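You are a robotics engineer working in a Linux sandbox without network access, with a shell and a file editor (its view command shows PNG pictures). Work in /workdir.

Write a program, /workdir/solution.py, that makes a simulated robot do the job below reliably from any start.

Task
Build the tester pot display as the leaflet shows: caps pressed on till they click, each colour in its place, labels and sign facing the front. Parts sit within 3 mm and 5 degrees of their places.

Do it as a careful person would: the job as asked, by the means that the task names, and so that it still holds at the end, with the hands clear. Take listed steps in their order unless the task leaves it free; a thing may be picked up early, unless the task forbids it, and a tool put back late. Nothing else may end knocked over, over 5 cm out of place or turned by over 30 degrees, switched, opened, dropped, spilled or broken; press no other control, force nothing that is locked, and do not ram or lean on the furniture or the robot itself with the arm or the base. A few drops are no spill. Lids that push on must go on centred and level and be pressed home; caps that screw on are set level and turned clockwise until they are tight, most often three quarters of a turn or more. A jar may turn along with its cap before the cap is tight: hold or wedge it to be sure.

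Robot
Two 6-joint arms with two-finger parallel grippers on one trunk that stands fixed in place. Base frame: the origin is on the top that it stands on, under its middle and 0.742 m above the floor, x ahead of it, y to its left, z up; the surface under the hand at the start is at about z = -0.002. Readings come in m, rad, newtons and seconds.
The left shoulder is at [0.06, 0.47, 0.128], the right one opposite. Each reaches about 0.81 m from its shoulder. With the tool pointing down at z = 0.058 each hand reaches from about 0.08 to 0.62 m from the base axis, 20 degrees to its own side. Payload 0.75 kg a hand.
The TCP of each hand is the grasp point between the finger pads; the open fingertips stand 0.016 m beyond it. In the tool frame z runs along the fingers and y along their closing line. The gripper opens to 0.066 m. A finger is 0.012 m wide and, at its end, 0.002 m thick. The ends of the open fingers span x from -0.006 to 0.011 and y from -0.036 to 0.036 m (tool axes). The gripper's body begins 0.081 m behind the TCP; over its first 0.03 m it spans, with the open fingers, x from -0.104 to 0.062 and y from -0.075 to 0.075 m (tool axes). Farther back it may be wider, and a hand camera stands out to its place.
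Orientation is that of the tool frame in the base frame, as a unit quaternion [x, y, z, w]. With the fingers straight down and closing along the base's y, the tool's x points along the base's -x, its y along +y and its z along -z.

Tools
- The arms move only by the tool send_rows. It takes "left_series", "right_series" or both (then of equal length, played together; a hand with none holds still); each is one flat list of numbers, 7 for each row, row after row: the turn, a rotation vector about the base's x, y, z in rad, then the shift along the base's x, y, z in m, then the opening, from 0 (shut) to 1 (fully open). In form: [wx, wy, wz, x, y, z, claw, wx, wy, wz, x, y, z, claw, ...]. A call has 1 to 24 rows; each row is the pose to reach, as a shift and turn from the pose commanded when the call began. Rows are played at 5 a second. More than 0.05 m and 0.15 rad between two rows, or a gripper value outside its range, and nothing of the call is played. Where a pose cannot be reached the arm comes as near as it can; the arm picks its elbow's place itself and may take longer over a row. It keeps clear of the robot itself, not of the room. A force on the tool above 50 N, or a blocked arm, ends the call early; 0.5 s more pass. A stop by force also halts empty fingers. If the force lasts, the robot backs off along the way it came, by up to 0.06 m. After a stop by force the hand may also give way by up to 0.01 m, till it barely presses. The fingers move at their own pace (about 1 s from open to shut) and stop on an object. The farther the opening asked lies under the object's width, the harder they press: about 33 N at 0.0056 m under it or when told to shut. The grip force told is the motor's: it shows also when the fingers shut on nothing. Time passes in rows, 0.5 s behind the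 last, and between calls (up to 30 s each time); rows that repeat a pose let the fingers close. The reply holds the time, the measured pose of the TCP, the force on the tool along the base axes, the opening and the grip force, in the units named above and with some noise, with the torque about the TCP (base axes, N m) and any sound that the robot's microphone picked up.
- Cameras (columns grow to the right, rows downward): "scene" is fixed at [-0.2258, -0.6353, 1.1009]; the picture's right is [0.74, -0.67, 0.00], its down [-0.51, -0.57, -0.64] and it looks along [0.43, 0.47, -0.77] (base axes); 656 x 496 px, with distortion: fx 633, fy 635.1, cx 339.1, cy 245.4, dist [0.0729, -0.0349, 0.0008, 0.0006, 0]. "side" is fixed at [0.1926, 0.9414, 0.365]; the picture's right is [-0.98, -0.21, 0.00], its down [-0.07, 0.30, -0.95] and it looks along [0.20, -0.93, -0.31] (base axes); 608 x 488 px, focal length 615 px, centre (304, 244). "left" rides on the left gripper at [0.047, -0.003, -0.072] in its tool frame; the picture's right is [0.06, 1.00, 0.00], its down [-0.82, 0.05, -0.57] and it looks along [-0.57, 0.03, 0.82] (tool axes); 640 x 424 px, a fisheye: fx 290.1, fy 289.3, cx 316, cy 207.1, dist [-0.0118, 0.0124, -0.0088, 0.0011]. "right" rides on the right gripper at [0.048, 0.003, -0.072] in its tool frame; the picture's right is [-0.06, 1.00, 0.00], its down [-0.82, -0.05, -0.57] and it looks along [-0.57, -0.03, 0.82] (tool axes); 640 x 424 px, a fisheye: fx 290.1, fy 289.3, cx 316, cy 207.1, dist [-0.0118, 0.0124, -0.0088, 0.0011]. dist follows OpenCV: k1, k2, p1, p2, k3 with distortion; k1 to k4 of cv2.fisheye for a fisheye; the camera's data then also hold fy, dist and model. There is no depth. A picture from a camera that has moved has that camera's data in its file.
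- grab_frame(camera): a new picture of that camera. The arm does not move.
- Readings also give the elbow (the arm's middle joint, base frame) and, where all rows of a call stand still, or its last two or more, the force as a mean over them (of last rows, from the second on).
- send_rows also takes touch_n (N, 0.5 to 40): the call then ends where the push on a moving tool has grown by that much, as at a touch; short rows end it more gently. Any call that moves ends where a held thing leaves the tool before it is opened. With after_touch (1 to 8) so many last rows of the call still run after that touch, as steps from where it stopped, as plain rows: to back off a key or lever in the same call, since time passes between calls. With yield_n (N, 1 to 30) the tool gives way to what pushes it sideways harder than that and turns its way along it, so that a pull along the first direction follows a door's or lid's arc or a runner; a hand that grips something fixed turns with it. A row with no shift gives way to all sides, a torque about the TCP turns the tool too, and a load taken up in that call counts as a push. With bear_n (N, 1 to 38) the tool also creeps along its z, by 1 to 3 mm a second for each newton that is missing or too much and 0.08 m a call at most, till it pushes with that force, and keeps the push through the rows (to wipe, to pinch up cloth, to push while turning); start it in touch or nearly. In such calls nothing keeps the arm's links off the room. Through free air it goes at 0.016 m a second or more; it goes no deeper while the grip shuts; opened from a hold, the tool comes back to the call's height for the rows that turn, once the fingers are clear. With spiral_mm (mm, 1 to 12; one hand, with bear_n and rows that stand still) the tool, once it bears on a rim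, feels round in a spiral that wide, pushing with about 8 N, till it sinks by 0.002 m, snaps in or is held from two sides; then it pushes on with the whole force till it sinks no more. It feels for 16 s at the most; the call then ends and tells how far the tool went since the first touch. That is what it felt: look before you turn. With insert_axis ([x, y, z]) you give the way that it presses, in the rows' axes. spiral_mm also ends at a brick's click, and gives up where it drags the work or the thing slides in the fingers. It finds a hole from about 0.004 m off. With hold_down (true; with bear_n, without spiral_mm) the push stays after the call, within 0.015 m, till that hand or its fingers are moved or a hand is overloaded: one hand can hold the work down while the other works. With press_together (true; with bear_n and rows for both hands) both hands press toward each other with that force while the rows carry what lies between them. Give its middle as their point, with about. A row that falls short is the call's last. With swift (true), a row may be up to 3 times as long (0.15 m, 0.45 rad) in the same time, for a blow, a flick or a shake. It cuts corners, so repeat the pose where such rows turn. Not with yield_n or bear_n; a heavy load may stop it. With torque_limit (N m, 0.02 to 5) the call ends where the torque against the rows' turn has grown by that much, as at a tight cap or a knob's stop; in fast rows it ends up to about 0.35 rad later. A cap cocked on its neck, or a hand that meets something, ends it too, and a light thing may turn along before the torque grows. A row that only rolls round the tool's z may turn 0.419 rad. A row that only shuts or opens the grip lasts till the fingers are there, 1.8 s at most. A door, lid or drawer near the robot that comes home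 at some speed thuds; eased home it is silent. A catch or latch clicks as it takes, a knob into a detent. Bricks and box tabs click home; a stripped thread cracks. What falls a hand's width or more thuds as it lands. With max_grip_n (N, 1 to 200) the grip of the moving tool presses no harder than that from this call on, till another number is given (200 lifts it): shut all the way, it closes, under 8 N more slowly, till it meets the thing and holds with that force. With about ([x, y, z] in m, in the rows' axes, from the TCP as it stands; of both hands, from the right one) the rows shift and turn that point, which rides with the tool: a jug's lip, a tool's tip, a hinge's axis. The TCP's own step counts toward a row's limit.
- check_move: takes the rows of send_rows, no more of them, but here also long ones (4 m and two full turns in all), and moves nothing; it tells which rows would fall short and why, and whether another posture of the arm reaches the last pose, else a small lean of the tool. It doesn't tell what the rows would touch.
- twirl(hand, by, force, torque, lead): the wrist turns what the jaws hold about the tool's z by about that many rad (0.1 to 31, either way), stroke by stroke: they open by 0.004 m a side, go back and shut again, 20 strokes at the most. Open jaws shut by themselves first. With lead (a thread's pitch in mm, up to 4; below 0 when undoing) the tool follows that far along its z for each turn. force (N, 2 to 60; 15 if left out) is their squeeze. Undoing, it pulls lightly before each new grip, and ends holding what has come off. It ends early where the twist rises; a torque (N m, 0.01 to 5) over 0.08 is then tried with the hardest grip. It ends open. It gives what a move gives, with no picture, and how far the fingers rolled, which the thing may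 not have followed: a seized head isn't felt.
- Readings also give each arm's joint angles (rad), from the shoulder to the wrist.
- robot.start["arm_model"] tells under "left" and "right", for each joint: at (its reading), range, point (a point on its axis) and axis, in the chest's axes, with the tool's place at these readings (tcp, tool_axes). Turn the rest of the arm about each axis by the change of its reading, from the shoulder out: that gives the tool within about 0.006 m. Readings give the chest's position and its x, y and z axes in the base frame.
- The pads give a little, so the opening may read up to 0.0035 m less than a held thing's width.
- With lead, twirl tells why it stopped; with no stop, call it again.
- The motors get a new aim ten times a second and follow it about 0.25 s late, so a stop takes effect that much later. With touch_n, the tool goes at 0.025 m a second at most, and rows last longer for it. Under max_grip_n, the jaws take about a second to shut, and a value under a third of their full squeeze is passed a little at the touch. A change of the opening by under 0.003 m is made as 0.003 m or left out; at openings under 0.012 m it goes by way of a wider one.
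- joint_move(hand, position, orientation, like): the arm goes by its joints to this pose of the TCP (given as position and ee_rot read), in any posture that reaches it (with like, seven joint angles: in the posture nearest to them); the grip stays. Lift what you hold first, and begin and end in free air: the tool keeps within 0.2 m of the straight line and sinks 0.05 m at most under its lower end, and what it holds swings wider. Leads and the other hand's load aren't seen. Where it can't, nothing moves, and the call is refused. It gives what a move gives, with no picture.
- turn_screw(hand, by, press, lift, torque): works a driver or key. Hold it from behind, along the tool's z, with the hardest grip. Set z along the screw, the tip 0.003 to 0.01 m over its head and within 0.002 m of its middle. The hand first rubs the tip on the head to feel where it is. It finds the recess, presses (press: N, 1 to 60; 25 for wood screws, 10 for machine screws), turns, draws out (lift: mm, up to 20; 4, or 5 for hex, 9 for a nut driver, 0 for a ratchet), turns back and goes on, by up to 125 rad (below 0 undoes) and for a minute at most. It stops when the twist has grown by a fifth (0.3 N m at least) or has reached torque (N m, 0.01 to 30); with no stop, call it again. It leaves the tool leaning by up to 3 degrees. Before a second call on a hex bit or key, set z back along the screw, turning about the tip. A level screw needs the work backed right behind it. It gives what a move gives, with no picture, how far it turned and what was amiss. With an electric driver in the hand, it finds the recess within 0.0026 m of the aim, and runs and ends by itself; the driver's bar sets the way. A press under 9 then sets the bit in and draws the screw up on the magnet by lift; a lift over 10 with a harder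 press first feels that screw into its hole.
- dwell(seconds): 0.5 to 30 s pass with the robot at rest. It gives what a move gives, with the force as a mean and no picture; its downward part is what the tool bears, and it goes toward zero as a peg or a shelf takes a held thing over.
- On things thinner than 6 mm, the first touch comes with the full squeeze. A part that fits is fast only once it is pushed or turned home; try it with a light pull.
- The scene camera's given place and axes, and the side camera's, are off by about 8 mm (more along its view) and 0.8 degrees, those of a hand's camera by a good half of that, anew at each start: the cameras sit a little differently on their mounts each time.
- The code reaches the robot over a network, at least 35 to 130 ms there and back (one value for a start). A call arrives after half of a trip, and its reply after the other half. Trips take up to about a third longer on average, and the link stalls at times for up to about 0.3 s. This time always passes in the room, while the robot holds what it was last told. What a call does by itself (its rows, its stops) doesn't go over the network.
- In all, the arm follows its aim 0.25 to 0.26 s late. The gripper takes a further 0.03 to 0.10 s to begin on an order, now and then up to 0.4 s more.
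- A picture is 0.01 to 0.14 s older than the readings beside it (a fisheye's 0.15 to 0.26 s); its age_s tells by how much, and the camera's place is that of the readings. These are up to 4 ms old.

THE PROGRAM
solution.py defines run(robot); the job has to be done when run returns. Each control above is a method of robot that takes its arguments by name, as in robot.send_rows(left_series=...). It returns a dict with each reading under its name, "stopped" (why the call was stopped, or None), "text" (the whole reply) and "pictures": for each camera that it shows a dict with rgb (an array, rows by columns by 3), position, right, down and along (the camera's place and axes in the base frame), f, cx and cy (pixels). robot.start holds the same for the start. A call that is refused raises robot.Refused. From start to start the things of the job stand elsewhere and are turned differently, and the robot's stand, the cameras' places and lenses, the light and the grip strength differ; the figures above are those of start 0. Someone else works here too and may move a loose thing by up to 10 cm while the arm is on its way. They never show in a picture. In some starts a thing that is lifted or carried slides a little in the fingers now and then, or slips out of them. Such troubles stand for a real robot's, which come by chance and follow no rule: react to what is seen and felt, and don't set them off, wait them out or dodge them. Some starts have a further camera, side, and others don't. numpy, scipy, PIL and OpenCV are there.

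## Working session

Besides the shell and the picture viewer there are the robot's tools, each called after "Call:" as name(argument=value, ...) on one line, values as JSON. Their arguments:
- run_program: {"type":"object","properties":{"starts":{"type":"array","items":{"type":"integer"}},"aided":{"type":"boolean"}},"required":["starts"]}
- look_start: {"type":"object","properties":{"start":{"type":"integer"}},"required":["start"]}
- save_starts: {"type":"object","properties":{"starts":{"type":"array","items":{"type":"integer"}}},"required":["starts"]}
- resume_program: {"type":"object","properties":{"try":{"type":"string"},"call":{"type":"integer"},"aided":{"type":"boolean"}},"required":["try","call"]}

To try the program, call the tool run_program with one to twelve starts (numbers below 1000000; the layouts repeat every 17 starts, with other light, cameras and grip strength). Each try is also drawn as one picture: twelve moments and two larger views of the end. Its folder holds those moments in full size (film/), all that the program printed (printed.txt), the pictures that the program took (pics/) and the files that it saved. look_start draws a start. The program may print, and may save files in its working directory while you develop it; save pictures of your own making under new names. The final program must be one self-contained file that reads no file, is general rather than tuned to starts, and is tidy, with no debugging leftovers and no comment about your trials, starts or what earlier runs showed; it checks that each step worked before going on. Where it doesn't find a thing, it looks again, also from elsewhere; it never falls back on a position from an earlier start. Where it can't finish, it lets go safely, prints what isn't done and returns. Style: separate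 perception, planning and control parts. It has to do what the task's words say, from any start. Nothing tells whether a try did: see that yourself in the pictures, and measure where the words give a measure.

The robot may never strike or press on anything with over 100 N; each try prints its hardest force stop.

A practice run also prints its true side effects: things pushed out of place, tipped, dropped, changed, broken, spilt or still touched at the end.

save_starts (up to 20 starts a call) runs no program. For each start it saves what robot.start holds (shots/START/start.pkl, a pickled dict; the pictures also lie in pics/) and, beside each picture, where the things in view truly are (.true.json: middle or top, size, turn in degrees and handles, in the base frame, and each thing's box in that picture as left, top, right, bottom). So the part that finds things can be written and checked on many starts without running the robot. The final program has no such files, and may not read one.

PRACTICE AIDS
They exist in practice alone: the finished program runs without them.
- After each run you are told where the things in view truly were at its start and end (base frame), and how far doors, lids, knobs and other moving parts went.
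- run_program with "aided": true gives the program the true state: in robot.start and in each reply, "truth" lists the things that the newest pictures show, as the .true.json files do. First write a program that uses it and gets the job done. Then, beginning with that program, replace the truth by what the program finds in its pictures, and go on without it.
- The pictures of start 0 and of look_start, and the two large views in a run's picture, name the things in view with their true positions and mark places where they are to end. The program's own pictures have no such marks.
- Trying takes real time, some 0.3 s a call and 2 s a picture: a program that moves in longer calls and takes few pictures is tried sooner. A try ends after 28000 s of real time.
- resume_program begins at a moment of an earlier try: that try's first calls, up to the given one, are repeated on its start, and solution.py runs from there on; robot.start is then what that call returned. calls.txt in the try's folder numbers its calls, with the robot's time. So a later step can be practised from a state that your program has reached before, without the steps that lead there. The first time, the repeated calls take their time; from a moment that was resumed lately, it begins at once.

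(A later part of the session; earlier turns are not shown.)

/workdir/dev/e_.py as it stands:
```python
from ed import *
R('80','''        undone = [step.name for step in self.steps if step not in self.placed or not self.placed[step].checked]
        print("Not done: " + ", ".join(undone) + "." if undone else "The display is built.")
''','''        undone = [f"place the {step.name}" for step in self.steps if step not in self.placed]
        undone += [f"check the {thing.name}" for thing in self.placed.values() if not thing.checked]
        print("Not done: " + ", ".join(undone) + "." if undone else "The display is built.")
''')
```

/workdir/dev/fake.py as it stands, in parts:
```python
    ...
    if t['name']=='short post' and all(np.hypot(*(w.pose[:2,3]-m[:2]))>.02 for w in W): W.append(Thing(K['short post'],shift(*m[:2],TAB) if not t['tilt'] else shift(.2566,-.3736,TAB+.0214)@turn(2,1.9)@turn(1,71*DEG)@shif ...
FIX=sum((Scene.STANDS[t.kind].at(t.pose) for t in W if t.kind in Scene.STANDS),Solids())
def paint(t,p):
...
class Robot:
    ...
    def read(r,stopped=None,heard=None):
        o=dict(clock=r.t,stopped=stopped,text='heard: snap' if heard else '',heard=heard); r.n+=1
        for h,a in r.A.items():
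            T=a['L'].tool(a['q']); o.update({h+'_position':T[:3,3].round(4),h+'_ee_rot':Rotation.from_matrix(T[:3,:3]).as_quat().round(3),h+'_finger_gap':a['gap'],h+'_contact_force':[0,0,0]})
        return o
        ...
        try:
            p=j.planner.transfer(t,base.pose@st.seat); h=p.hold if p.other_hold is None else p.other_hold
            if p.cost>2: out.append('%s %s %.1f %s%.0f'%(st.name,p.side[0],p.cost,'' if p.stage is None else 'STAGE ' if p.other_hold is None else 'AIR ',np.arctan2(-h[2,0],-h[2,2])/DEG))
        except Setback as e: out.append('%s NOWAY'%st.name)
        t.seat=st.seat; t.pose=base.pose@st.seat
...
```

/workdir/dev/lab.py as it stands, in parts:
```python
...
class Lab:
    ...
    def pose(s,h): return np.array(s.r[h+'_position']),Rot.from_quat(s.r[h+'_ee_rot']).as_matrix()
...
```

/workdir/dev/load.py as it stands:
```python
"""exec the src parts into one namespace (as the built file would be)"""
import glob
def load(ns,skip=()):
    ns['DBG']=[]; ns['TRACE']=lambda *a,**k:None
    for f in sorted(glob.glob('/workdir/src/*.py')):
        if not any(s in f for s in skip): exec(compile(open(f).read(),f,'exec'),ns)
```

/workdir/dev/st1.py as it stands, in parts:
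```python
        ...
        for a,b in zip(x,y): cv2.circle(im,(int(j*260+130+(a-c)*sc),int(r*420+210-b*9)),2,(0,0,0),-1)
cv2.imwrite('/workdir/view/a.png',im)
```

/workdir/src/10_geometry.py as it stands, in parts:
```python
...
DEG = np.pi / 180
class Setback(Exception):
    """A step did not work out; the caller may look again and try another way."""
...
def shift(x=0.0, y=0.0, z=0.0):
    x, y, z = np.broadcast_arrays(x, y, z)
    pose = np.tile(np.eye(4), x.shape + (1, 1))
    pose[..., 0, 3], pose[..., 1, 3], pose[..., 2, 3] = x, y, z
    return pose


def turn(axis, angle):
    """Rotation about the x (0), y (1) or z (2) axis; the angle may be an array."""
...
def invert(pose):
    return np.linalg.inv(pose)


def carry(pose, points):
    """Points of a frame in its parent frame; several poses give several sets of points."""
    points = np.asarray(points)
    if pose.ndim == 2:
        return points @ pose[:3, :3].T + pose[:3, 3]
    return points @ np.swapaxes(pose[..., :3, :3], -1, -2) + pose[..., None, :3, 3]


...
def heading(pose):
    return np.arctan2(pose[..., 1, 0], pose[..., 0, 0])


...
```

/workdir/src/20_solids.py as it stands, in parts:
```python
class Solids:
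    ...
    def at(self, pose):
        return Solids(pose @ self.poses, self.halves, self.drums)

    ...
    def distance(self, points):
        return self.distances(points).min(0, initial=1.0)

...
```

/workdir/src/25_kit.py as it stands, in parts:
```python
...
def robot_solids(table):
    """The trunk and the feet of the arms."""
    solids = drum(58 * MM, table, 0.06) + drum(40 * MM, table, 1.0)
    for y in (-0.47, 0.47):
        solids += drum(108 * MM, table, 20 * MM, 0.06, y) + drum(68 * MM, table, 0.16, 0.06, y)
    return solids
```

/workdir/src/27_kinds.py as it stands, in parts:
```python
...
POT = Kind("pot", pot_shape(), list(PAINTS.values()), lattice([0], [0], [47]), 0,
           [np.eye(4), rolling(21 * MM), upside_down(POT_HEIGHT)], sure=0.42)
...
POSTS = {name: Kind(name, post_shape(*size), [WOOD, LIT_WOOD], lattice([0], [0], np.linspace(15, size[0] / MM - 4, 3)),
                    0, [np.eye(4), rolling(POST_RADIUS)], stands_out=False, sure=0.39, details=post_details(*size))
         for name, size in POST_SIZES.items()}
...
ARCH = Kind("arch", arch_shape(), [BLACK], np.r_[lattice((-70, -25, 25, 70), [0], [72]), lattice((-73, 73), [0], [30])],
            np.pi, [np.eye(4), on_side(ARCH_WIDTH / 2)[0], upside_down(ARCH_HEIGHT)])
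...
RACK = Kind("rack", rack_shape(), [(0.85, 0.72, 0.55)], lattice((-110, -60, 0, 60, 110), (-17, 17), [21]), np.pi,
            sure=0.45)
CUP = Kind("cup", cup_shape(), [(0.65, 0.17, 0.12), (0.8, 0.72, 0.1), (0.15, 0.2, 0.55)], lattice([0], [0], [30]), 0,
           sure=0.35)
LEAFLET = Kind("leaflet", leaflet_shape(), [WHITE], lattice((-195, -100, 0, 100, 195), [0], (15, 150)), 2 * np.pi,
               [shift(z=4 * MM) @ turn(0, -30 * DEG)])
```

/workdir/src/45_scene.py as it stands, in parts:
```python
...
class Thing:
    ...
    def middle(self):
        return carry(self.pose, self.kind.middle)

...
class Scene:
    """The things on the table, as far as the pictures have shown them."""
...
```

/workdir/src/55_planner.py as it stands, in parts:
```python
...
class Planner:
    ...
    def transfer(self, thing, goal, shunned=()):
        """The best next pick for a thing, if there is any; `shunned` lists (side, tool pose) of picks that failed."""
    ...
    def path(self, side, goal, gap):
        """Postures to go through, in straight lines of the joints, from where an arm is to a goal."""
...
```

```bash
cd /workdir && ls runs/040_start58 runs/040_start58/film | head -40; awk '$1>=895' runs/040_start58/trace.txt | grep -v "snapshot\|    >" | cut -c1-150
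```

```text
runs/040_start58:
calls.txt
film
film.png
lenses.pkl
pics
printed.txt
snap
solution.py
trace.txt
truth.pkl

runs/040_start58/film:
00_0s.png
01_49s.png
02_82s.png
03_137s.png
04_198s.png
05_317s.png
06_471s.png
07_689s.png
08_807s.png
09_998s.png
10_1166s.png
11_1419s.png
896 1231s   track sign score 0.39 (0.91 0.64 0.09) moved [-0.0 -0.1 -0.1 0.0 0.0 0.3]
900 1235s   track sign score 0.36 (0.84 0.59 0.09) moved [0.7 -0.2 -0.2 0.0 -0.0 0.0]
902 1238s   gap 2.9 hold off [-0.8 -0.5 1.2 0.2 0.0 -0.2]
914 1261s   display 0.75 294 [-0.5 0.7 -1.0 -0.2 -0.1 0.0] [0.6 0.4 0.6]
914 1261s   support 0.73 68 [0.9 0.7 0.3 -0.0 0.0 -0.2]
914 1261s   display 0.84 499 [0.6 0.6 -0.1 0.1 0.1 -0.1] [0.5 0.5 0.4]
914 1261s   support 0.91 214 [0.4 0.7 -0.4 0.1 -0.0 -0.1]
914 1261s   front 0.54 0.54 0.17 0.17 0.27 0.27 101 [-0.9 0.0 0.8 0.0 0.1 -0.0]
914 1261s   held 0.74 43 [-0.0 0.1 -0.0 -0.0 -0.0 0.2]
920 1267s   display 0.79 274 [-0.5 -0.2 -1.0 -0.5 -0.0 0.0] [0.6 0.4 0.5]
920 1267s   support 0.88 43 [0.9 0.3 0.4 -0.0 0.0 -0.1]
920 1267s   display 0.82 473 [0.7 1.2 -0.1 0.2 0.1 -0.0] [0.5 0.6 0.4]
920 1267s   support 0.88 185 [0.4 0.7 -0.4 0.1 -0.0 -0.1]
920 1267s   front 0.56 0.54 0.15 0.16 0.23 0.23 98 [-0.0 0.0 -0.1 0.0 -0.2 -0.0]
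920 1267s   held 0.78 43 [-0.0 0.1 -0.0 -0.0 -0.0 0.2]
921 1269s   lower [-3.5 -0.6 27.8 -3.9 -0.3 17.8] [3.0]
922 1269s   lower [-3.3 -0.5 24.6 -3.6 0.0 14.6] [2.9]
923 1270s   lower [-3.1 -0.3 20.5 -3.4 0.2 10.6] [3.3]
924 1271s   lower [-1.8 -0.3 15.6 -2.1 -0.5 6.0] [3.3]
925 1272s   lower [1.3 0.3 12.6 1.0 -0.3 2.8] [3.6]
926 1273s   lower [1.0 1.0 8.8 0.8 0.5 1.1] [-4.2]
927 1274s   lower [-0.2 1.1 2.7 -0.2 0.9 1.2] [-4.3]
928 1275s   lower [-0.8 0.3 0.5 -0.8 0.3 2.3] [-3.1]
932 1277s   front 0.53 0.53 0.15 0.15 0.21 0.21 75 [-0.4 0.0 -0.6 0.0 0.2 -0.0]
932 1277s   held 0.78 43 [-0.0 0.1 0.0 -0.0 -0.0 0.3]
932 1277s   height [-0.1 1.4]
938 1284s   display 0.70 462 [0.2 -0.4 -0.8 -0.3 0.0 -0.0] [0.5 0.4 0.4]
938 1284s   misfit sign 0.48 58 [0.2 -0.8 0.2 2.3 0.1 -0.2] 3.9
949 1304s   display 0.57 1044 [0.1 1.1 -0.6 0.1 0.0 -0.2] [0.3 0.3 0.3]
949 1304s   misfit sign 0.85 372 [0.2 1.5 0.4 6.9 -0.0 0.1] 6.9
949 1304s SETBACK the sign does not sit right
951 1306s STEP sign right 0.6   tilt 30
958 1322s   track sign score 0.40 (0.92 0.66 0.10) moved [0.8 -0.0 -0.1 0.1 -0.5 -0.0]
962 1326s   track sign score 0.38 (0.91 0.65 0.08) moved [0.1 -0.2 0.2 -0.2 -0.4 0.0]
965 1330s   gap 2.9 hold off [-0.5 -1.2 -0.0 0.0 0.7 -0.0]
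975 1343s   display 0.82 205 [-0.0 -0.2 -0.2 -0.3 -0.0 0.1] [0.5 0.4 0.5]
975 1343s   support 0.88 37 [0.3 0.1 -0.0 -0.0 0.0 -0.2]
975 1343s   display 0.87 496 [0.0 0.8 -0.3 0.2 0.1 0.0] [0.5 0.5 0.3]
975 1343s   support 0.92 255 [0.1 0.4 -0.2 0.0 0.0 -0.1]
975 1343s   front 0.63 0.63 0.24 0.24 0.27 0.27 84 [-1.1 0.0 1.4 0.0 0.8 -0.0]
975 1343s   held 0.79 46 [0.0 0.1 0.0 -0.0 0.0 0.2]
981 1348s   display 0.80 218 [0.2 -0.5 -0.3 -0.4 -0.1 -0.1] [0.5 0.4 0.5]
981 1348s   support 0.90 42 [0.4 0.2 -0.0 0.0 0.0 -0.2]
981 1348s   display 0.85 459 [-0.2 1.3 -0.3 0.2 0.1 0.1] [0.5 0.5 0.3]
981 1348s   support 0.89 219 [0.1 0.4 -0.3 -0.0 0.0 -0.1]
981 1348s   front 0.63 0.63 0.23 0.23 0.24 0.24 79 [0.2 0.0 -0.2 0.0 0.0 -0.0]
981 1348s   held 0.82 47 [0.0 0.1 0.0 -0.0 0.0 0.2]
982 1349s   lower [-2.7 0.4 28.2 -3.1 0.1 17.6] [2.9]
983 1350s   lower [-3.1 -0.4 26.9 -3.5 -0.9 16.1] [2.6]
984 1351s   lower [-3.1 -0.4 23.3 -3.5 -0.8 12.6] [3.1]
985 1352s   lower [-3.1 -0.6 23.7 -3.5 -1.0 12.6] [5.8]
986 1353s   lower [-2.9 0.1 24.6 -3.4 -0.4 12.7] [7.0]
990 1355s   front 0.62 0.62 0.21 0.21 0.23 0.23 81 [0.6 0.0 -0.0 0.0 -0.3 -0.0]
990 1355s   held 0.84 47 [0.0 0.1 0.0 -0.1 0.0 0.3]
990 1355s   height [23.8 12.4]
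998 1363s   display 0.81 216 [0.0 -0.2 -0.2 -0.4 -0.0 -0.0] [0.5 0.4 0.5]
998 1363s   support 0.87 40 [0.4 0.2 -0.0 -0.0 0.0 -0.2]
998 1363s   display 0.85 472 [0.1 1.1 -0.3 0.2 0.1 0.0] [0.5 0.5 0.3]
998 1363s   support 0.90 232 [0.2 0.5 -0.3 0.0 0.0 -0.1]
998 1363s   front 0.65 0.65 0.23 0.23 0.26 0.26 83 [-0.1 0.0 0.2 0.0 -0.3 -0.0]
998 1363s   held 0.82 47 [0.0 0.1 0.0 -0.0 0.0 0.2]
999 1365s   lower [-3.8 0.1 29.3 -4.2 0.5 19.2] [2.6]
1000 1366s   lower [-3.0 -0.5 24.6 -3.3 -0.1 15.1] [1.9]
1001 1366s   lower [-3.1 0.3 19.7 -3.5 0.2 10.0] [1.4]
1002 1367s   lower [0.2 -0.3 13.3 -0.1 -0.6 4.5] [2.4]
1003 1368s   lower [1.9 -0.4 10.0 1.6 -0.9 0.8] [1.7]
1004 1369s   lower [0.6 0.7 4.5 0.5 0.8 1.0] [-2.6]
1005 1370s   lower [-0.3 -0.1 0.8 -0.3 0.6 2.3] [-2.1]
1009 1372s   front 0.61 0.61 0.20 0.20 0.23 0.23 59 [0.2 0.0 0.0 0.0 0.2 -0.0]
1009 1372s   held 0.82 47 [0.0 0.1 0.0 -0.0 0.0 0.2]
1009 1372s   height [0.7 2.0]
1015 1379s   display 0.84 403 [0.3 -0.5 -0.6 -0.4 0.0 -0.0] [0.5 0.4 0.4]
1015 1379s   misfit sign 0.89 60 [0.2 0.1 -0.1 -0.2 0.1 -0.0] 0.5
1031 1412s   display 0.80 1984 [0.1 1.9 -0.3 -0.1 -0.1 -0.0] [0.2 0.2 0.2]
1031 1412s   misfit red 0.90 98 [-0.0 0.7 -0.2 -0.0 0.5 0.0] 0.9
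1031 1412s   misfit orange 0.90 125 [0.2 -0.4 0.1 0.1 0.4 -0.0] 0.8
1031 1412s   misfit yellow 0.90 117 [0.6 0.5 0.1 0.3 -0.1 0.0] 0.8
1031 1412s   misfit green 0.87 113 [1.4 -0.1 -0.3 0.1 0.3 -0.0] 1.7
1031 1412s   misfit short post 0.60 11 [-0.1 -0.2 -0.0 0.4 0.3 -0.0] 0.7
1031 1412s   misfit short post 0.75 14 [0.2 -0.1 -0.0 0.3 0.2 -0.0] 0.6
1031 1412s   misfit long shelf 0.88 420 [-0.2 -0.1 0.2 0.4 0.0 0.2] 0.7
1031 1412s   misfit cap 0.81 91 [0.1 -0.1 0.5 -0.1 0.3 0.0] 0.6
1031 1412s   misfit cap 0.83 53 [0.1 -0.6 0.2 -0.2 -0.1 -0.0] 0.6
1031 1412s   misfit teal 0.89 129 [0.5 -1.4 -0.1 0.2 0.1 -0.0] 1.7
1031 1412s   misfit blue 0.88 119 [-0.3 -0.4 -0.0 0.2 0.2 -0.0] 0.6
1031 1412s   misfit purple 0.82 105 [0.8 0.3 -0.2 0.2 0.0 -0.0] 0.9
1031 1412s   misfit long post 0.88 40 [0.1 0.2 -0.0 -0.1 0.0 0.0] 0.3
1031 1412s   misfit long post 0.85 34 [0.3 -0.0 -0.0 0.1 0.1 -0.0] 0.7
1031 1412s   misfit short shelf 0.78 304 [0.4 0.5 0.2 -0.6 0.1 -0.4] 1.4
1031 1412s   misfit pink 0.80 83 [-0.6 -0.8 -0.0 1.5 -0.3 0.0] 2.3
1031 1412s   misfit grey 0.78 83 [-0.2 -0.6 -0.4 1.2 -0.2 0.0] 2.0
1031 1412s   misfit arch 0.81 323 [-0.2 -0.2 -0.4 -0.2 -0.1 -0.1] 0.8
1031 1412s   misfit sign 0.79 424 [-0.2 0.8 0.1 -0.3 0.2 -0.2] 1.4
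```

View /workdir/runs/040_start58/film.png

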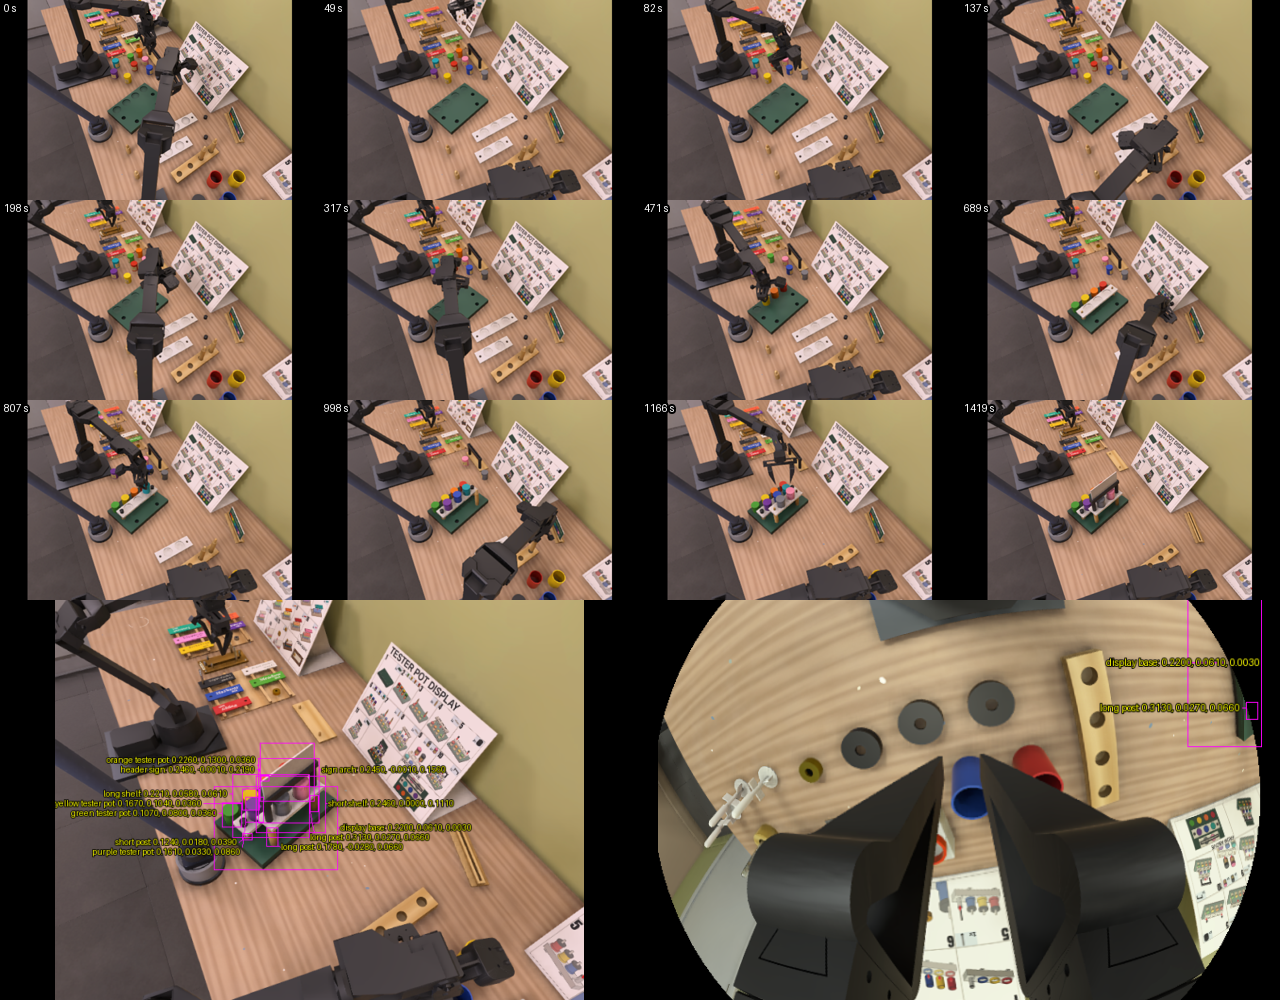

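```bash
cd /workdir/dev && cat lastv.py | cut -c1-250; cat rep.py | cut -c1-220; for s in $(seq 48 59); do echo -n "$s clicks $(grep -c 'heard\|snap$' ../runs/040_start$s/trace.txt) "; grep "label pink\|label grey" ../runs/040_start$s/trace.txt | awk '{printf "%s %s | ", $4, $(NF-2)}'; tail -19 ../runs/040_start$s/trace.txt | grep misfit | awk '{if($NF>m){m=$NF;n=$4}} END{print "max miss",m,n}'; done
```

```text
"""lastv.py RUN:k ... : k-th last look of each run with overlay"""
from rep import *
ims=[]
for a in sys.argv[1:]:
    run,k=a.split(':'); n=looks(run)[int(k)] if int(k)<0 else int(k); j,a,v=getlook(run,n); ims.append(overlay(j,v,None,1)[::-1,::-1].copy())
show(ims,3)
"""load look snapshots of a run"""
from pt import *
import json,glob,os
RESUME=None
exec(open('/workdir/dev/hooks.py').read()); TRACE=lambda *a,**k:None
import pt as _pt; _pt._fmt=fmt=_fmt; _pt.UNITS=UNITS
DBG=credit.__globals__["DBG"]
np.set_printoptions(linewidth=200,suppress=True,precision=2,floatmode='maxprec')
_L={}
def allpics(run): return sorted([f for f in glob.glob(f'/workdir/runs/{run}/pics/*.json') if 'true' not in f and ('left' in f or 'right' in f)],key=lambda f:int(os.path.basename(f).split('_')[0]))
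def readpic(f):
    P=json.load(open(f)); P['rgb']=cv2.imread(f[:-4]+'png')[...,::-1].copy(); return f.split('_')[-1][:-5],P
def pic(run,n):
    L=looks(run); return readpic(allpics(run)[L.index(n)-len(L)])
def lenses(run):
    if run not in _L: _L[run]={s:Lens(readpic(([f for f in allpics(run) if s in f] or [f'/workdir/start0/pics/000_{s}.json'])[0])[1]) for s in('left','right')}
    return _L[run]
def snap(run,n,tag='look'): return _load(f'/workdir/runs/{run}/snap/{tag}{n:04d}.pkl',None,lenses(run))
def getlook(run,n,job=None):
    j=snap(run,n); side,P=pic(run,n); a=j.arms[side]; o=j.other(a)
    return j,a,a.eye.view(P,a.gap,arm_solids(o.linkage,o.joints))
def looks(run): return sorted(int(f[-8:-4]) for f in glob.glob(f'/workdir/runs/{run}/snap/look*.pkl'))
def overlay(j,v,things=None,s=2):
    im=None
    for t in things if things is not None else j.scene.things:
        a=[a for a in j.arms.values() if a.held is t]; pose=(v.tool if a[0].side==v.side else a[0].tool)@invert(a[0].hold) if a else t.pose
        im=draw(v,t.shape,pose,j.scene.solids(t),im,s,(255,0,255) if a else (255,0,0))
    return im if im is not None else cv2.resize((255*(v.rgb/255.)**.7).astype(np.uint8),None,fx=s,fy=s)
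def steps(run): return sorted(int(f[-8:-4]) for f in glob.glob(f'/workdir/runs/{run}/snap/step*.pkl'))
def survey_views(run):
    L=looks(run); j=snap(run,L[0]) if L else snap(run,steps(run)[0],'step'); F=allpics(run); N=36 if int(run[:3])<34 else 44; F=F[:len(F)-len(L)][-N:]; V=[]
    for i,f in enumerate(F):
        side,P=readpic(f); a=j.arms[side]; o=j.other(a)
        V.append(a.eye.view(P,.02 if N-i in(8,7,2,1) else .066,arm_solids(o.linkage,o.home)))
    for a in j.arms.values():
        a.eye.balance([v for v in V if v.side==a.side]); [a.eye.place(v) for v in V if v.side==a.side]
    return j,V
def truth(run): return pickle.load(open(f'/workdir/runs/{run}/truth.pkl','rb'))
if __name__=='__main__':
    run=sys.argv[1]; bare=sys.argv[2]=='b'; ns=list(map(int,sys.argv[3:])); ims=[]; s=2 if len(ns)<=1 else 1
    for n in ns:
        j,a,v=getlook(run,n); ims.append(overlay(j,v,[] if bare else None,s)[::-1,::-1].copy())
    show(ims,min(2,len(ims)))
48 clicks 2 pink -0.9 | grey -1.1 | pink -1.0 | grey -0.6 | max miss 2.2 pink
49 clicks 2 pink 0.5 | grey 0.6 | max miss 1.9 short
50 clicks 2 pink -1.0 | grey -0.1 | max miss 2.6 sign
51 clicks 2 pink 0.2 | grey 0.6 | max miss 1.8 sign
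52 clicks 2 pink 1.4 | grey 1.3 | max miss 1.6 pink
53 clicks 2 pink -1.2 | grey 1.0 | max miss 2.6 pink
54 clicks 2 pink -0.2 | grey 1.0 | max miss 2.2 grey
55 clicks 2 pink 0.2 | grey 1.8 | max miss 3.2 grey
56 clicks 2 pink 2.1 | grey -0.4 | max miss 3.2 sign
57 clicks 2 pink 0.7 | grey -1.2 | max miss 2.0 grey
58 clicks 2 pink -0.4 | grey -0.1 | max miss 2.3 pink
59 clicks 2 pink -0.3 | grey 0.8 | max miss 1.9 short
```

```bash
cd /workdir/dev && cat > ends.py <<'EOF'
"""ends.py RUNPREFIX [k]: one of the last front pictures of each try, upright -> view/a.png"""
import sys,glob,os,json,cv2,numpy as np
k=int(sys.argv[2]) if len(sys.argv)>2 else -3; ims=[]
for d in sorted(glob.glob(f'/workdir/runs/{sys.argv[1]}*')):
    F=sorted([f for f in glob.glob(d+'/pics/*.json') if 'true' not in f],key=lambda f:int(os.path.basename(f).split('_')[0]))
    f=F[k]; P=json.load(open(f)); im=cv2.imread(f[:-4]+'png')
    a=np.degrees(np.arctan2(P['right'][2],-P['down'][2])); c=(P['cx'],P['cy']+90)
    M=cv2.getRotationMatrix2D((P['cx'],P['cy']-75),a,1.1); M[:,2]+=[190-P['cx'],165-P['cy']+75]
    o=cv2.warpAffine(im,M,(380,330)); o=(255*(o/255.)**.7).astype(np.uint8); cv2.putText(o,d.split('start')[-1],(4,22),0,.8,(0,255,255),2); ims.append(o)
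while len(ims)%4: ims.append(0*ims[0])
cv2.imwrite('/workdir/view/a.png',np.vstack([np.hstack(ims[i:i+4]) for i in range(0,len(ims),4)]))
EOF
python ends.py 040
```

```text
(no output)
```

View /workdir/view/a.png

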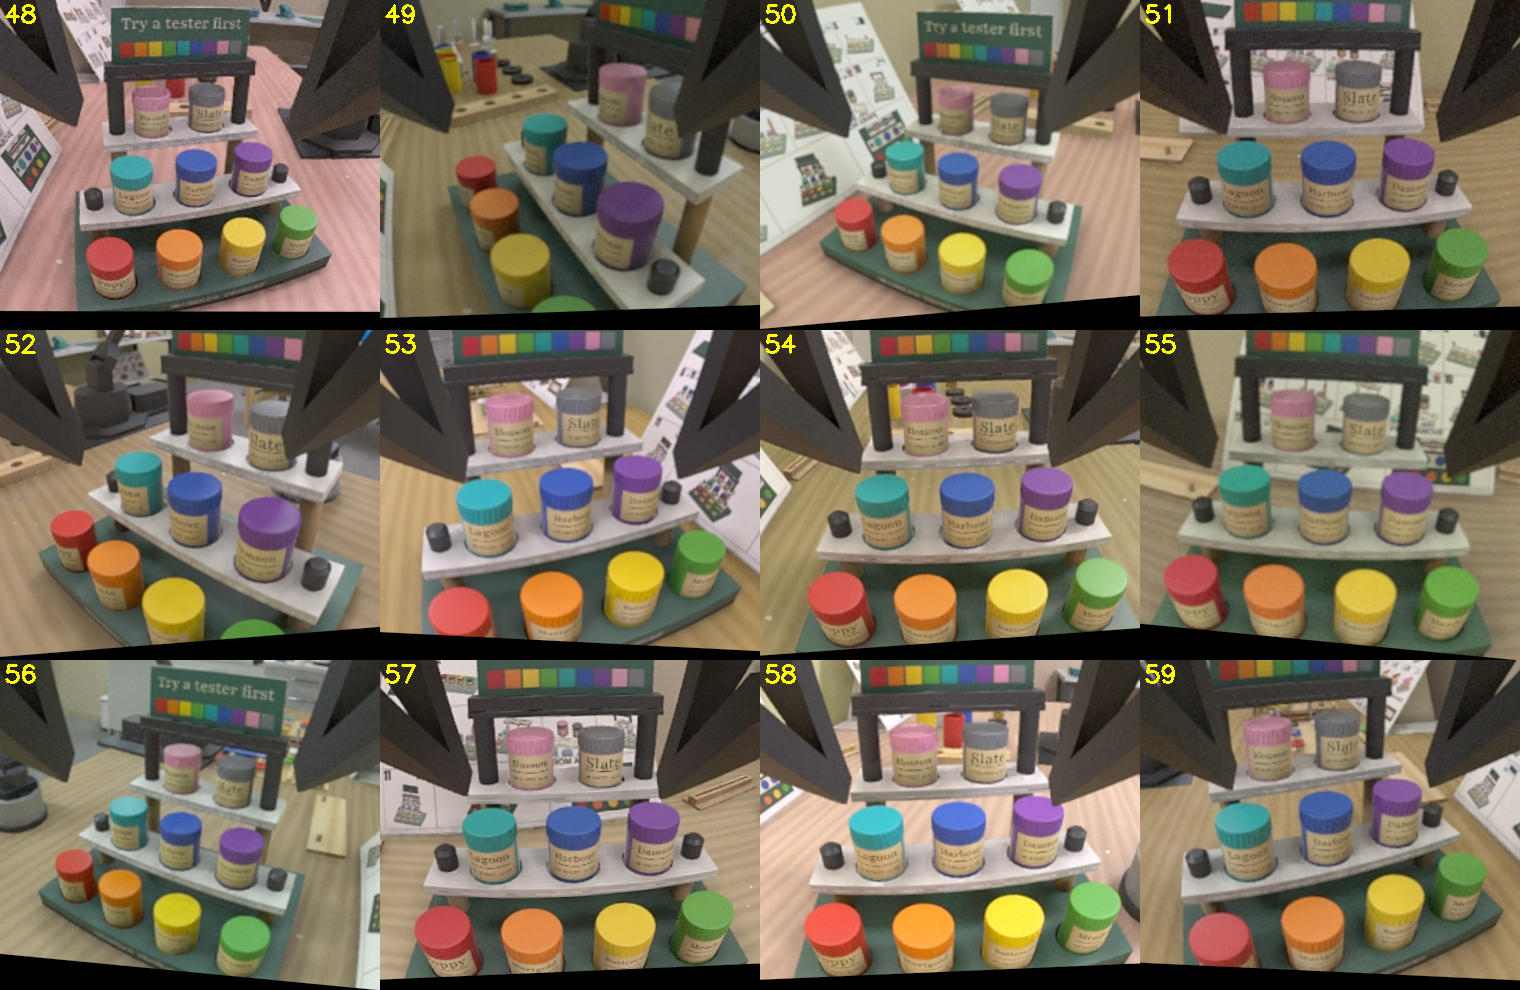

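```bash
cd /workdir && sed -n 20,59p dev/fake.py | cut -c1-260; cat src/20_solids.py | sed -n 1,75p; cd dev; cat > /tmp/t.py <<'EOF'
from load import *
import pickle
np.set_printoptions(linewidth=200,suppress=True,precision=2)
for s in range(17):
    c=pickle.load(open(f'/workdir/data/scene{s}.pkl','rb')); T={n:p for k,p,n,f in c['things']}; L=T['leaflet']; G=shift(*L[:2,3])@turn(2,heading(L))
    f=lambda p:'(%.2f %.2f %.0f)'%(*p[:2,3],heading(p)/DEG)
    print(s,f(G),*[n+f(invert(G)@T[n]) for n in('base','sign','arch','rack')])
EOF
cp /tmp/t.py e_.py; python e_.py
```

```text
    if k is BASE:
        for a in row_of(4): hole(a,FRONT_ROW,RECESS_RADIUS,.7)
        for (a,b),g in itertools.product((SHORT_SOCKET,LONG_SOCKET),(-1,1)): hole(a*g,b,SOCKET_RADIUS,.3)
    if 'shelf' in k.name:
        n=3 if 'long' in k.name else 2
        for a in row_of(n): hole(a,0,RECESS_RADIUS,.8)
        for g in(-1,1): col[np.hypot(x-g*(.105 if n==3 else .073),y)<.0055]*=.5
    if k is RACK:
        for a in RACK_HOLES: hole(a,0,.0116,.5)
    if k is ARCH: col[top&(np.abs(y)<.0026)&(np.abs(x)<.077)]*=.3
    if k is SIGN:
        for a,q in zip(SWATCHES,PAINTS.values()): col[(y<-.0019)&(np.abs(x-a)<.0068)&(z>.0175)&(z<.0345)]=q
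    return col
def render(lens,C):
    R=(lens.rays@C[:3,:3].T.astype(np.float32)).reshape(-1,3); e=C[:3,3]
    D=np.where(R[:,2]<-1e-3,(TAB-e[2])/np.minimum(R[:,2],-1e-3),9.); im=np.where((D<2)[:,None],np.float32([.82,.62,.52]),np.float32([.6,.6,.5]))
    for t in W+[None]:
        S=t.solids if t else FIX
        for P,h,dr in zip(S.poses,S.halves,S.drums):
            v=P[:3,3]-e; n=np.linalg.norm(v); r=np.linalg.norm(h)
            I=np.flatnonzero(R@np.float32(v/n)>np.sqrt(1-(r/n)**2)) if r<n else np.arange(len(R))
            o=-v@P[:3,:3]; u=R[I]@P[:3,:3]+1e-9; a,b=(-h-o)/u,(h-o)/u; lo,hi=np.minimum(a,b),np.maximum(a,b)
            if dr:
                A=(u[:,:2]**2).sum(1); Bq=u[:,:2]@o[:2]; q=Bq**2-A*(o[:2]@o[:2]-h[0]**2); q=np.sign(q)*np.sqrt(np.abs(q)); lo[:,0]=(-Bq-q)/A; hi[:,0]=(-Bq+q)/A; lo[:,1]=-9; hi[:,1]=9
            T=lo.max(1); ok=(T<hi.min(1))&(T>0)&(T<D[I]); I,T,u,ax=I[ok],T[ok],u[ok],lo[ok].argmax(1); p=o+T[:,None]*u
            N=np.eye(3)[ax]*np.sign(p)
            if dr: N[ax==0]=unit(p[ax==0]*[1,1,0])
            sh=.72+.28*(N@P[:3,:3].T)@[.25,.15,.95]; D[I]=T
            im[I]=sh[:,None]*(paint(t,carry(invert(t.pose)@P,p)) if t else [.85,.72,.45])
    im=cv2.GaussianBlur(im.reshape(lens.rays.shape)*215,(0,0),.8); return np.uint8(np.clip(im,0,255))
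class Robot:
    class Refused(Exception): pass
    def __init__(r):
        r.t=0; r.n=0; r.A={}; r.masks={}; r.worst=0
        for h in('left','right'):
            L=Linkage(h); q=L.solve(tool_reading(ST,h)); r.A[h]=dict(L=L,q=q,aim=q.copy(),gap=.066,held=None,lens=Lens(ST['pictures'][h]),M=invert(tool_reading(ST,h))@pose_of(ST['pictures'][h]))
        r.start=dict(r.read(),pictures=ST['pictures'])
    def read(r,stopped=None,heard=None):
        o=dict(clock=r.t,stopped=stopped,text='heard: snap' if heard else '',heard=heard); r.n+=1
        for h,a in r.A.items():


class Solids:
    """A set of boxes and drums, for lines of sight and for clearances."""

    def __init__(self, poses=(), halves=(), drums=()):
        self.poses = np.array(poses, float).reshape(-1, 4, 4)
        self.halves = np.array(halves, float).reshape(-1, 3)
        self.drums = np.array(drums, bool).reshape(-1)

    def __add__(self, other):
        return Solids(np.r_[self.poses, other.poses], np.r_[self.halves, other.halves],
                      np.r_[self.drums, other.drums])

    def at(self, pose):
        return Solids(pose @ self.poses, self.halves, self.drums)

    def grown(self, margin):
        return Solids(self.poses, np.maximum(self.halves + margin, 0.2 * MM), self.drums)

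    def __getitem__(self, chosen):
        return Solids(self.poses[chosen], self.halves[chosen], self.drums[chosen])

    def local(self, points):
        return (points[None] - self.poses[:, None, :3, 3]) @ self.poses[:, :3, :3]

    def distances(self, points):
        """Signed distance of each point from each solid."""
        local = np.abs(self.local(points))
        excess = local - self.halves[:, None]
        radial = np.hypot(local[self.drums, :, 0], local[self.drums, :, 1])
        excess[self.drums, :, 0] = radial - self.halves[self.drums, :1]
        excess[self.drums, :, 1] = -1
        outside = np.maximum(excess, 0)
        deepest = np.maximum(np.maximum(excess[..., 0], excess[..., 1]), excess[..., 2])
        return np.sqrt(np.einsum("mnk,mnk->mn", outside, outside)) + np.minimum(deepest, 0)

    def distance(self, points):
        return self.distances(points).min(0, initial=1.0)

    def clearances(self, clouds, radii, most=30 * MM):
        """How far each cloud of balls keeps from the solids, up to some distance."""
        centres = clouds.mean(1)
        extents = (np.linalg.norm(clouds - centres[:, None], axis=2) + radii).max(1)
        close, result = self.distances(centres) < extents + most, np.full(len(clouds), most)
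        for index in np.flatnonzero(close.any(1)):
            rows = close[index]
            distances = self[index].distances(clouds[rows].reshape(-1, 3)).reshape(rows.sum(), -1)
            result[rows] = np.minimum(result[rows], (distances - radii).min(1))
        return result

    def hide(self, eye, points):
        """Which points lie behind a solid, seen from the eye."""
        start = self.local(eye[None])
        ray = self.local(points) - start
        ray[np.abs(ray) < 1e-9] = 1e-9
        middle, span = -start / ray, self.halves[:, None] / np.abs(ray)
        flat, foot = ray[self.drums, :, :2], start[self.drums, :, :2]
        square = (flat ** 2).sum(-1)
        nearest = -(flat * foot).sum(-1) / square
        chord = nearest ** 2 - ((foot ** 2).sum(-1) - self.halves[self.drums, :1] ** 2) / square
        middle[self.drums, :, :2] = nearest[..., None]
        span[self.drums, :, :2] = np.where(chord > 0, np.sqrt(np.abs(chord)), -1)[..., None]
        enter, leave = (middle - span).max(-1), (middle + span).min(-1)
        return ((enter < leave) & (enter < 1) & (leave > 0)).any(0)


def box(low, high):
    low, high = np.array(low, float), np.array(high, float)
    return Solids(shift(*(low + high) / 2), (high - low) / 2, [False])


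def drum(radius, bottom, top, x=0.0, y=0.0):
    return Solids(shift(x, y, (bottom + top) / 2), [radius, radius, (top - bottom) / 2], [True])
Traceback (most recent call last):
  File "/workdir/dev/e_.py", line 3, in <module>
    np.set_printoptions(linewidth=200,suppress=True,precision=2)
    ^^
NameError: name 'np' is not defined
```

```bash
cd /workdir/dev; sed -i 's/^from load import \*/from pt import */' e_.py; python e_.py; grep -n "WORKSPACE" ../src/40_search.py; sed -n 1,92p ../src/40_search.py
```

```text
0 (0.58 0.07 -97) base(0.01 -0.26 -1) sign(0.33 0.08 -11) arch(-0.28 -0.07 177) rack(0.41 -0.21 -105)
1 (0.55 0.02 -89) base(0.00 -0.29 -176) sign(0.31 0.01 -5) arch(-0.30 -0.06 180) rack(0.38 -0.21 -90)
2 (0.54 -0.13 -98) base(-0.02 -0.18 86) sign(0.32 0.03 34) arch(-0.27 -0.08 -179) rack(0.39 -0.20 -82)
3 (0.57 -0.02 -86) base(0.01 -0.25 -92) sign(0.32 0.00 -13) arch(-0.30 -0.06 180) rack(0.37 -0.22 -96)
4 (0.58 -0.11 -82) base(-0.02 -0.19 7) sign(0.33 0.05 -19) arch(-0.30 -0.07 178) rack(0.40 -0.16 -94)
5 (0.55 0.02 -86) base(0.00 -0.22 89) sign(0.37 0.03 27) arch(-0.28 -0.07 -180) rack(0.43 -0.27 -98)
6 (0.56 0.06 -92) base(0.03 -0.18 -7) sign(0.35 0.03 14) arch(-0.30 -0.06 -180) rack(0.41 -0.17 -83)
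7 (0.55 0.08 -86) base(-0.00 -0.32 -71) sign(0.33 0.05 -21) arch(-0.29 -0.08 179) rack(0.40 -0.22 -84)
8 (0.56 -0.02 -96) base(-0.04 -0.24 99) sign(0.37 0.01 -0) arch(-0.30 -0.06 -180) rack(0.38 -0.19 -85)
9 (0.57 -0.06 -94) base(-0.06 -0.32 -96) sign(0.32 0.00 1) arch(-0.30 -0.06 180) rack(0.37 -0.21 -89)
10 (0.58 0.05 -96) base(0.01 -0.29 -92) sign(0.35 0.01 1) arch(-0.28 -0.08 -176) rack(0.42 -0.16 -89)
11 (0.57 -0.12 -94) base(-0.01 -0.16 -1) sign(0.34 0.04 -13) arch(-0.30 -0.06 180) rack(0.36 -0.23 -89)
12 (0.55 -0.04 -87) base(-0.01 -0.21 75) sign(0.33 0.03 5) arch(-0.29 -0.07 180) rack(0.38 -0.22 -90)
13 (0.53 -0.05 -90) base(-0.03 -0.24 72) sign(0.34 0.04 -0) arch(-0.31 -0.07 -180) rack(0.37 -0.20 -92)
14 (0.57 -0.13 -84) base(0.01 -0.22 -77) sign(0.33 0.05 -9) arch(-0.30 -0.06 -180) rack(0.38 -0.25 -84)
15 (0.56 0.03 -92) base(-0.01 -0.17 -177) sign(0.32 0.03 -10) arch(-0.30 -0.06 -180) rack(0.38 -0.21 -78)
16 (0.55 0.04 -91) base(0.00 -0.19 -84) sign(0.37 -0.00 -3) arch(-0.30 -0.07 -179) rack(0.38 -0.21 -88)
45:WORKSPACE = Area(0.39, 0.0, 0.39, 0.68)


# ======================================================================================
# Perception: finding things
# ======================================================================================

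def likeness(colours, wanted):
    """From 0 to 1: how much each colour is like each wanted one, in hue more than in lightness."""
    colours, wanted = colours + np.float32(0.1), np.array(wanted, np.float32) + np.float32(0.1)
    norms, wanted_norms = np.sqrt(np.einsum("nk,nk->n", colours, colours))[:, None], np.linalg.norm(wanted, axis=1)
    tolerance = 0.055 + 0.25 * np.arccos(np.minimum(wanted.sum(1) / wanted_norms / 3 ** 0.5, 1))
    hue = 1 - colours @ wanted.T / (norms * wanted_norms)
    return np.exp(-hue / tolerance ** 2 - (np.log(norms / wanted_norms) / 0.55) ** 2)


def colour_agreement(points, views, wanted, shun_table=False):
    """For each point and wanted colour, how well the pictures agree that it has this colour."""
    points = points.astype(np.float32)
    total, count = np.zeros((len(points), len(wanted))), np.full((len(points), 1), 0.3)
    for view in views:
        offsets = points - view.eye.astype(np.float32)
        near = np.flatnonzero(np.einsum("nk,nk->n", offsets, offsets) < 0.55 ** 2)
        near = near[sample(view.clear, view.project(points[near])) > 254]
        colours = view.colours(points[near])
        agreement = likeness(colours, wanted)
        if shun_table:
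            agreement *= 1 - 0.8 * np.exp((unit(colours + 0.03) @ unit(view.table + 0.03) - 1) / 0.025 ** 2)[:, None]
        total[near] += agreement
        count[near] += 1
    return total / count


class Area:
    """A rectangle of the table in which to search."""

    def __init__(self, x, y, half_x, half_y=None):
        self.centre, self.half = np.array([x, y]), np.array([half_x, half_y or half_x])

    def spots(self, step, margin=0.0):
        """A grid over the area, and its shape."""
        counts = np.round((self.half + margin) / step).astype(int)
        return self.centre + np.stack(grid(*((count * step, step) for count in counts)), 1), 2 * counts + 1


WORKSPACE = Area(0.39, 0.0, 0.39, 0.68)


def colour_search(kind, rest, views, area, others):
    """The poses, for one way of resting, at which the colours fit a kind best, and how well they fit."""
    step = np.clip(kind.reach / 5, 2.5 * MM, 4 * MM) if kind.reach < 0.15 else 7 * MM
    count = 2000 if kind.stands_out else 30000
    probes = carry(rest, kind.probes)
    middle = np.r_[probes[:, :2].mean(0), 0]
    probes -= middle
    spots, size = area.spots(step, margin=np.linalg.norm(probes[:, :2], axis=1).max())
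    maps = {}
    for level in np.unique(np.round(probes[:, 2], 3)):
        points = np.c_[spots, np.full(len(spots), level)]
        agreement = np.float32(colour_agreement(points, views, kind.colours, not kind.stands_out).max(1).reshape(size))
        agreement -= 0.6 * kind.stands_out * cv2.blur(agreement, (int(2 * kind.reach / step) + 8,) * 2)
        likely = np.flatnonzero(agreement > 0.08)
        agreement.flat[likely[others.distance(points[likely]) < 2 * MM]] = 0
        maps[level] = agreement
    period = kind.period if abs(rest[2, 2]) > 0.999 or kind is LEAFLET else 2 * np.pi
    yaws = np.linspace(0, period, max(1, int(period * kind.reach / step / 1.5)), endpoint=False)
    inside = (np.abs(spots - area.centre) <= area.half + step / 2).all(1)
    found = []
    for yaw in yaws:
        score = sum(cv2.warpAffine(maps[np.round(z, 3)], np.array([[1, 0, -y / step], [0, 1, -x / step]]), size[::-1])
                    for x, y, z in carry(turn(2, yaw), probes)).ravel() * inside / len(probes)
        best = np.flatnonzero(score > 0.08)
        found.append(np.c_[spots[best], np.full(len(best), yaw), score[best]][np.argsort(-score[best])[:count]])
    found = np.concatenate(found)
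    x, y, yaw, scores = found[np.argsort(-found[:, 3])[:count]].T
    return shift(x, y) @ turn(2, yaw) @ shift(*-middle) @ rest, scores


def views_of(kind, pose, views, most=8):
    """The nearest of the views that show a fair part of a thing."""
    points = carry(pose, kind.skin[::len(kind.skin) // 12 + 1])
    good = [view for view in views if (sample(view.clear, view.project(points)) > 254).mean() > 0.25]
    return sorted(good, key=lambda view: np.linalg.norm(view.eye - points.mean(0)))[:most]


def overlaps(kind, pose, others):
    """Whether a thing would lie inside others, leaving aside its foot, which may stand in a socket."""
    body = kind.skin[kind.skin[:, 2] > min(0.2 * kind.height, SOCKET_DEPTH + MM)]
    return (others.distance(carry(pose, (body + 0.1 * kind.middle) / 1.1)) < -MM).mean() > 0.2


def level_frame(kind, pose):
    return shift(*carry(pose, kind.middle))
```

```bash
cd /workdir/dev; python - <<'EOF'
s=open('fake.py').read()
s=s.replace("FIX=sum((Scene.STANDS","""if 'rand' in OPT:
    rng=np.random.default_rng(int(OPT['rand'])); L=next(w.pose for w in W if w.kind is LEAFLET)
    G=shift(rng.uniform(.525,.59),rng.uniform(-.145,.12))@turn(2,(rng.uniform(-9,9)-90)*DEG); M=G@invert(shift(*L[:2,3])@turn(2,heading(L)))
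    for w in W: w.pose=M@w.pose@turn(2,rng.uniform(0,7)*(w.kind is POT))
    c['clutter']['poses']=M@c['clutter']['poses']; c['bare']=c['bare']@M[:2,:2].T+M[:2,3]
    for w in W:
        if w.kind in(LEAFLET,CUP,RACK,ARCH,POSTS['long post']): continue
        O=sum((o.solids for o in W if o is not w),sum((Scene.STANDS[t.kind].at(t.pose) for t in W if t.kind in Scene.STANDS and t is not w),robot_solids(TAB)))
        for i in range(300):
            p=shift(*rng.normal(0,.015+i*1e-4,2))@w.pose@turn(2,rng.normal(0,10*DEG)+np.pi*(w is base)*rng.integers(2))
            if O.distance(carry(p,w.kind.skin)).min()>.022: w.pose=p; break
    print('leaflet',np.round(G[:2,3],2),round(heading(G)/DEG),'base',np.round(base.pose[:2,3],2),round(heading(base.pose)/DEG))
FIX=sum((Scene.STANDS""",1)
s=s.replace("p=j.planner.transfer(t,base.pose@st.seat); h=","p=j.planner.transfer(t,base.pose@st.seat)\n            if p is None: raise Setback()\n            h=").replace("if p.cost>2: out","if p.cost>float(OPT['plan']): out").replace("'%s NOWAY'%st.name","'%s NOWAY %s'%(st.name,np.round(t.middle[:2],2))")
open('fake.py','w').write(s)
EOF
time (for i in $(seq 0 67); do echo "$((i%17)) rand=$i plan=8 tag=r$((i%8))"; done | xargs -P2 -I{} bash -c 'echo "{}" $(python /workdir/dev/fake.py {} 2>&1 | tail -2)' | sed 's/plan=8 tag=r.//' > /tmp/a.txt); cut -c1-200 /tmp/a.txt | grep -v "s$"
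```

```text
4 rand=4  leaflet [ 0.6 -0.0] -81 base [ 0.4 -0.0] 115 6s sign NOWAY [ 0.7 -0.3]
13 rand=13  leaflet [0.6 0.1] -84 base [0.3 0.1] 164 6s sign NOWAY [ 0.7 -0.3]
0 rand=17  leaflet [ 0.6 -0.1] -89 base [ 0.3 -0.1] 86 7s sign NOWAY [ 0.7 -0.4]
11 rand=28  leaflet [0.6 0.1] -85 base [0.4 0.1] 98 6s sign r 8.3 AIR 20
11 rand=45  leaflet [ 0.6 -0.0] -85 base [ 0.4 -0.0] 90 8s sign r 8.0 AIR -55
11 rand=62  leaflet [0.6 0.1] -85 base [0.4 0.1] 100 6s sign NOWAY [ 0.6 -0.3]
16 rand=67  leaflet [ 0.6 -0.1] -90 base [ 0.3 -0.1] 4 8s short shelf NOWAY [ 0.1 -0.4]
real	4m20.492s
user	8m8.336s
sys	0m19.511s
```

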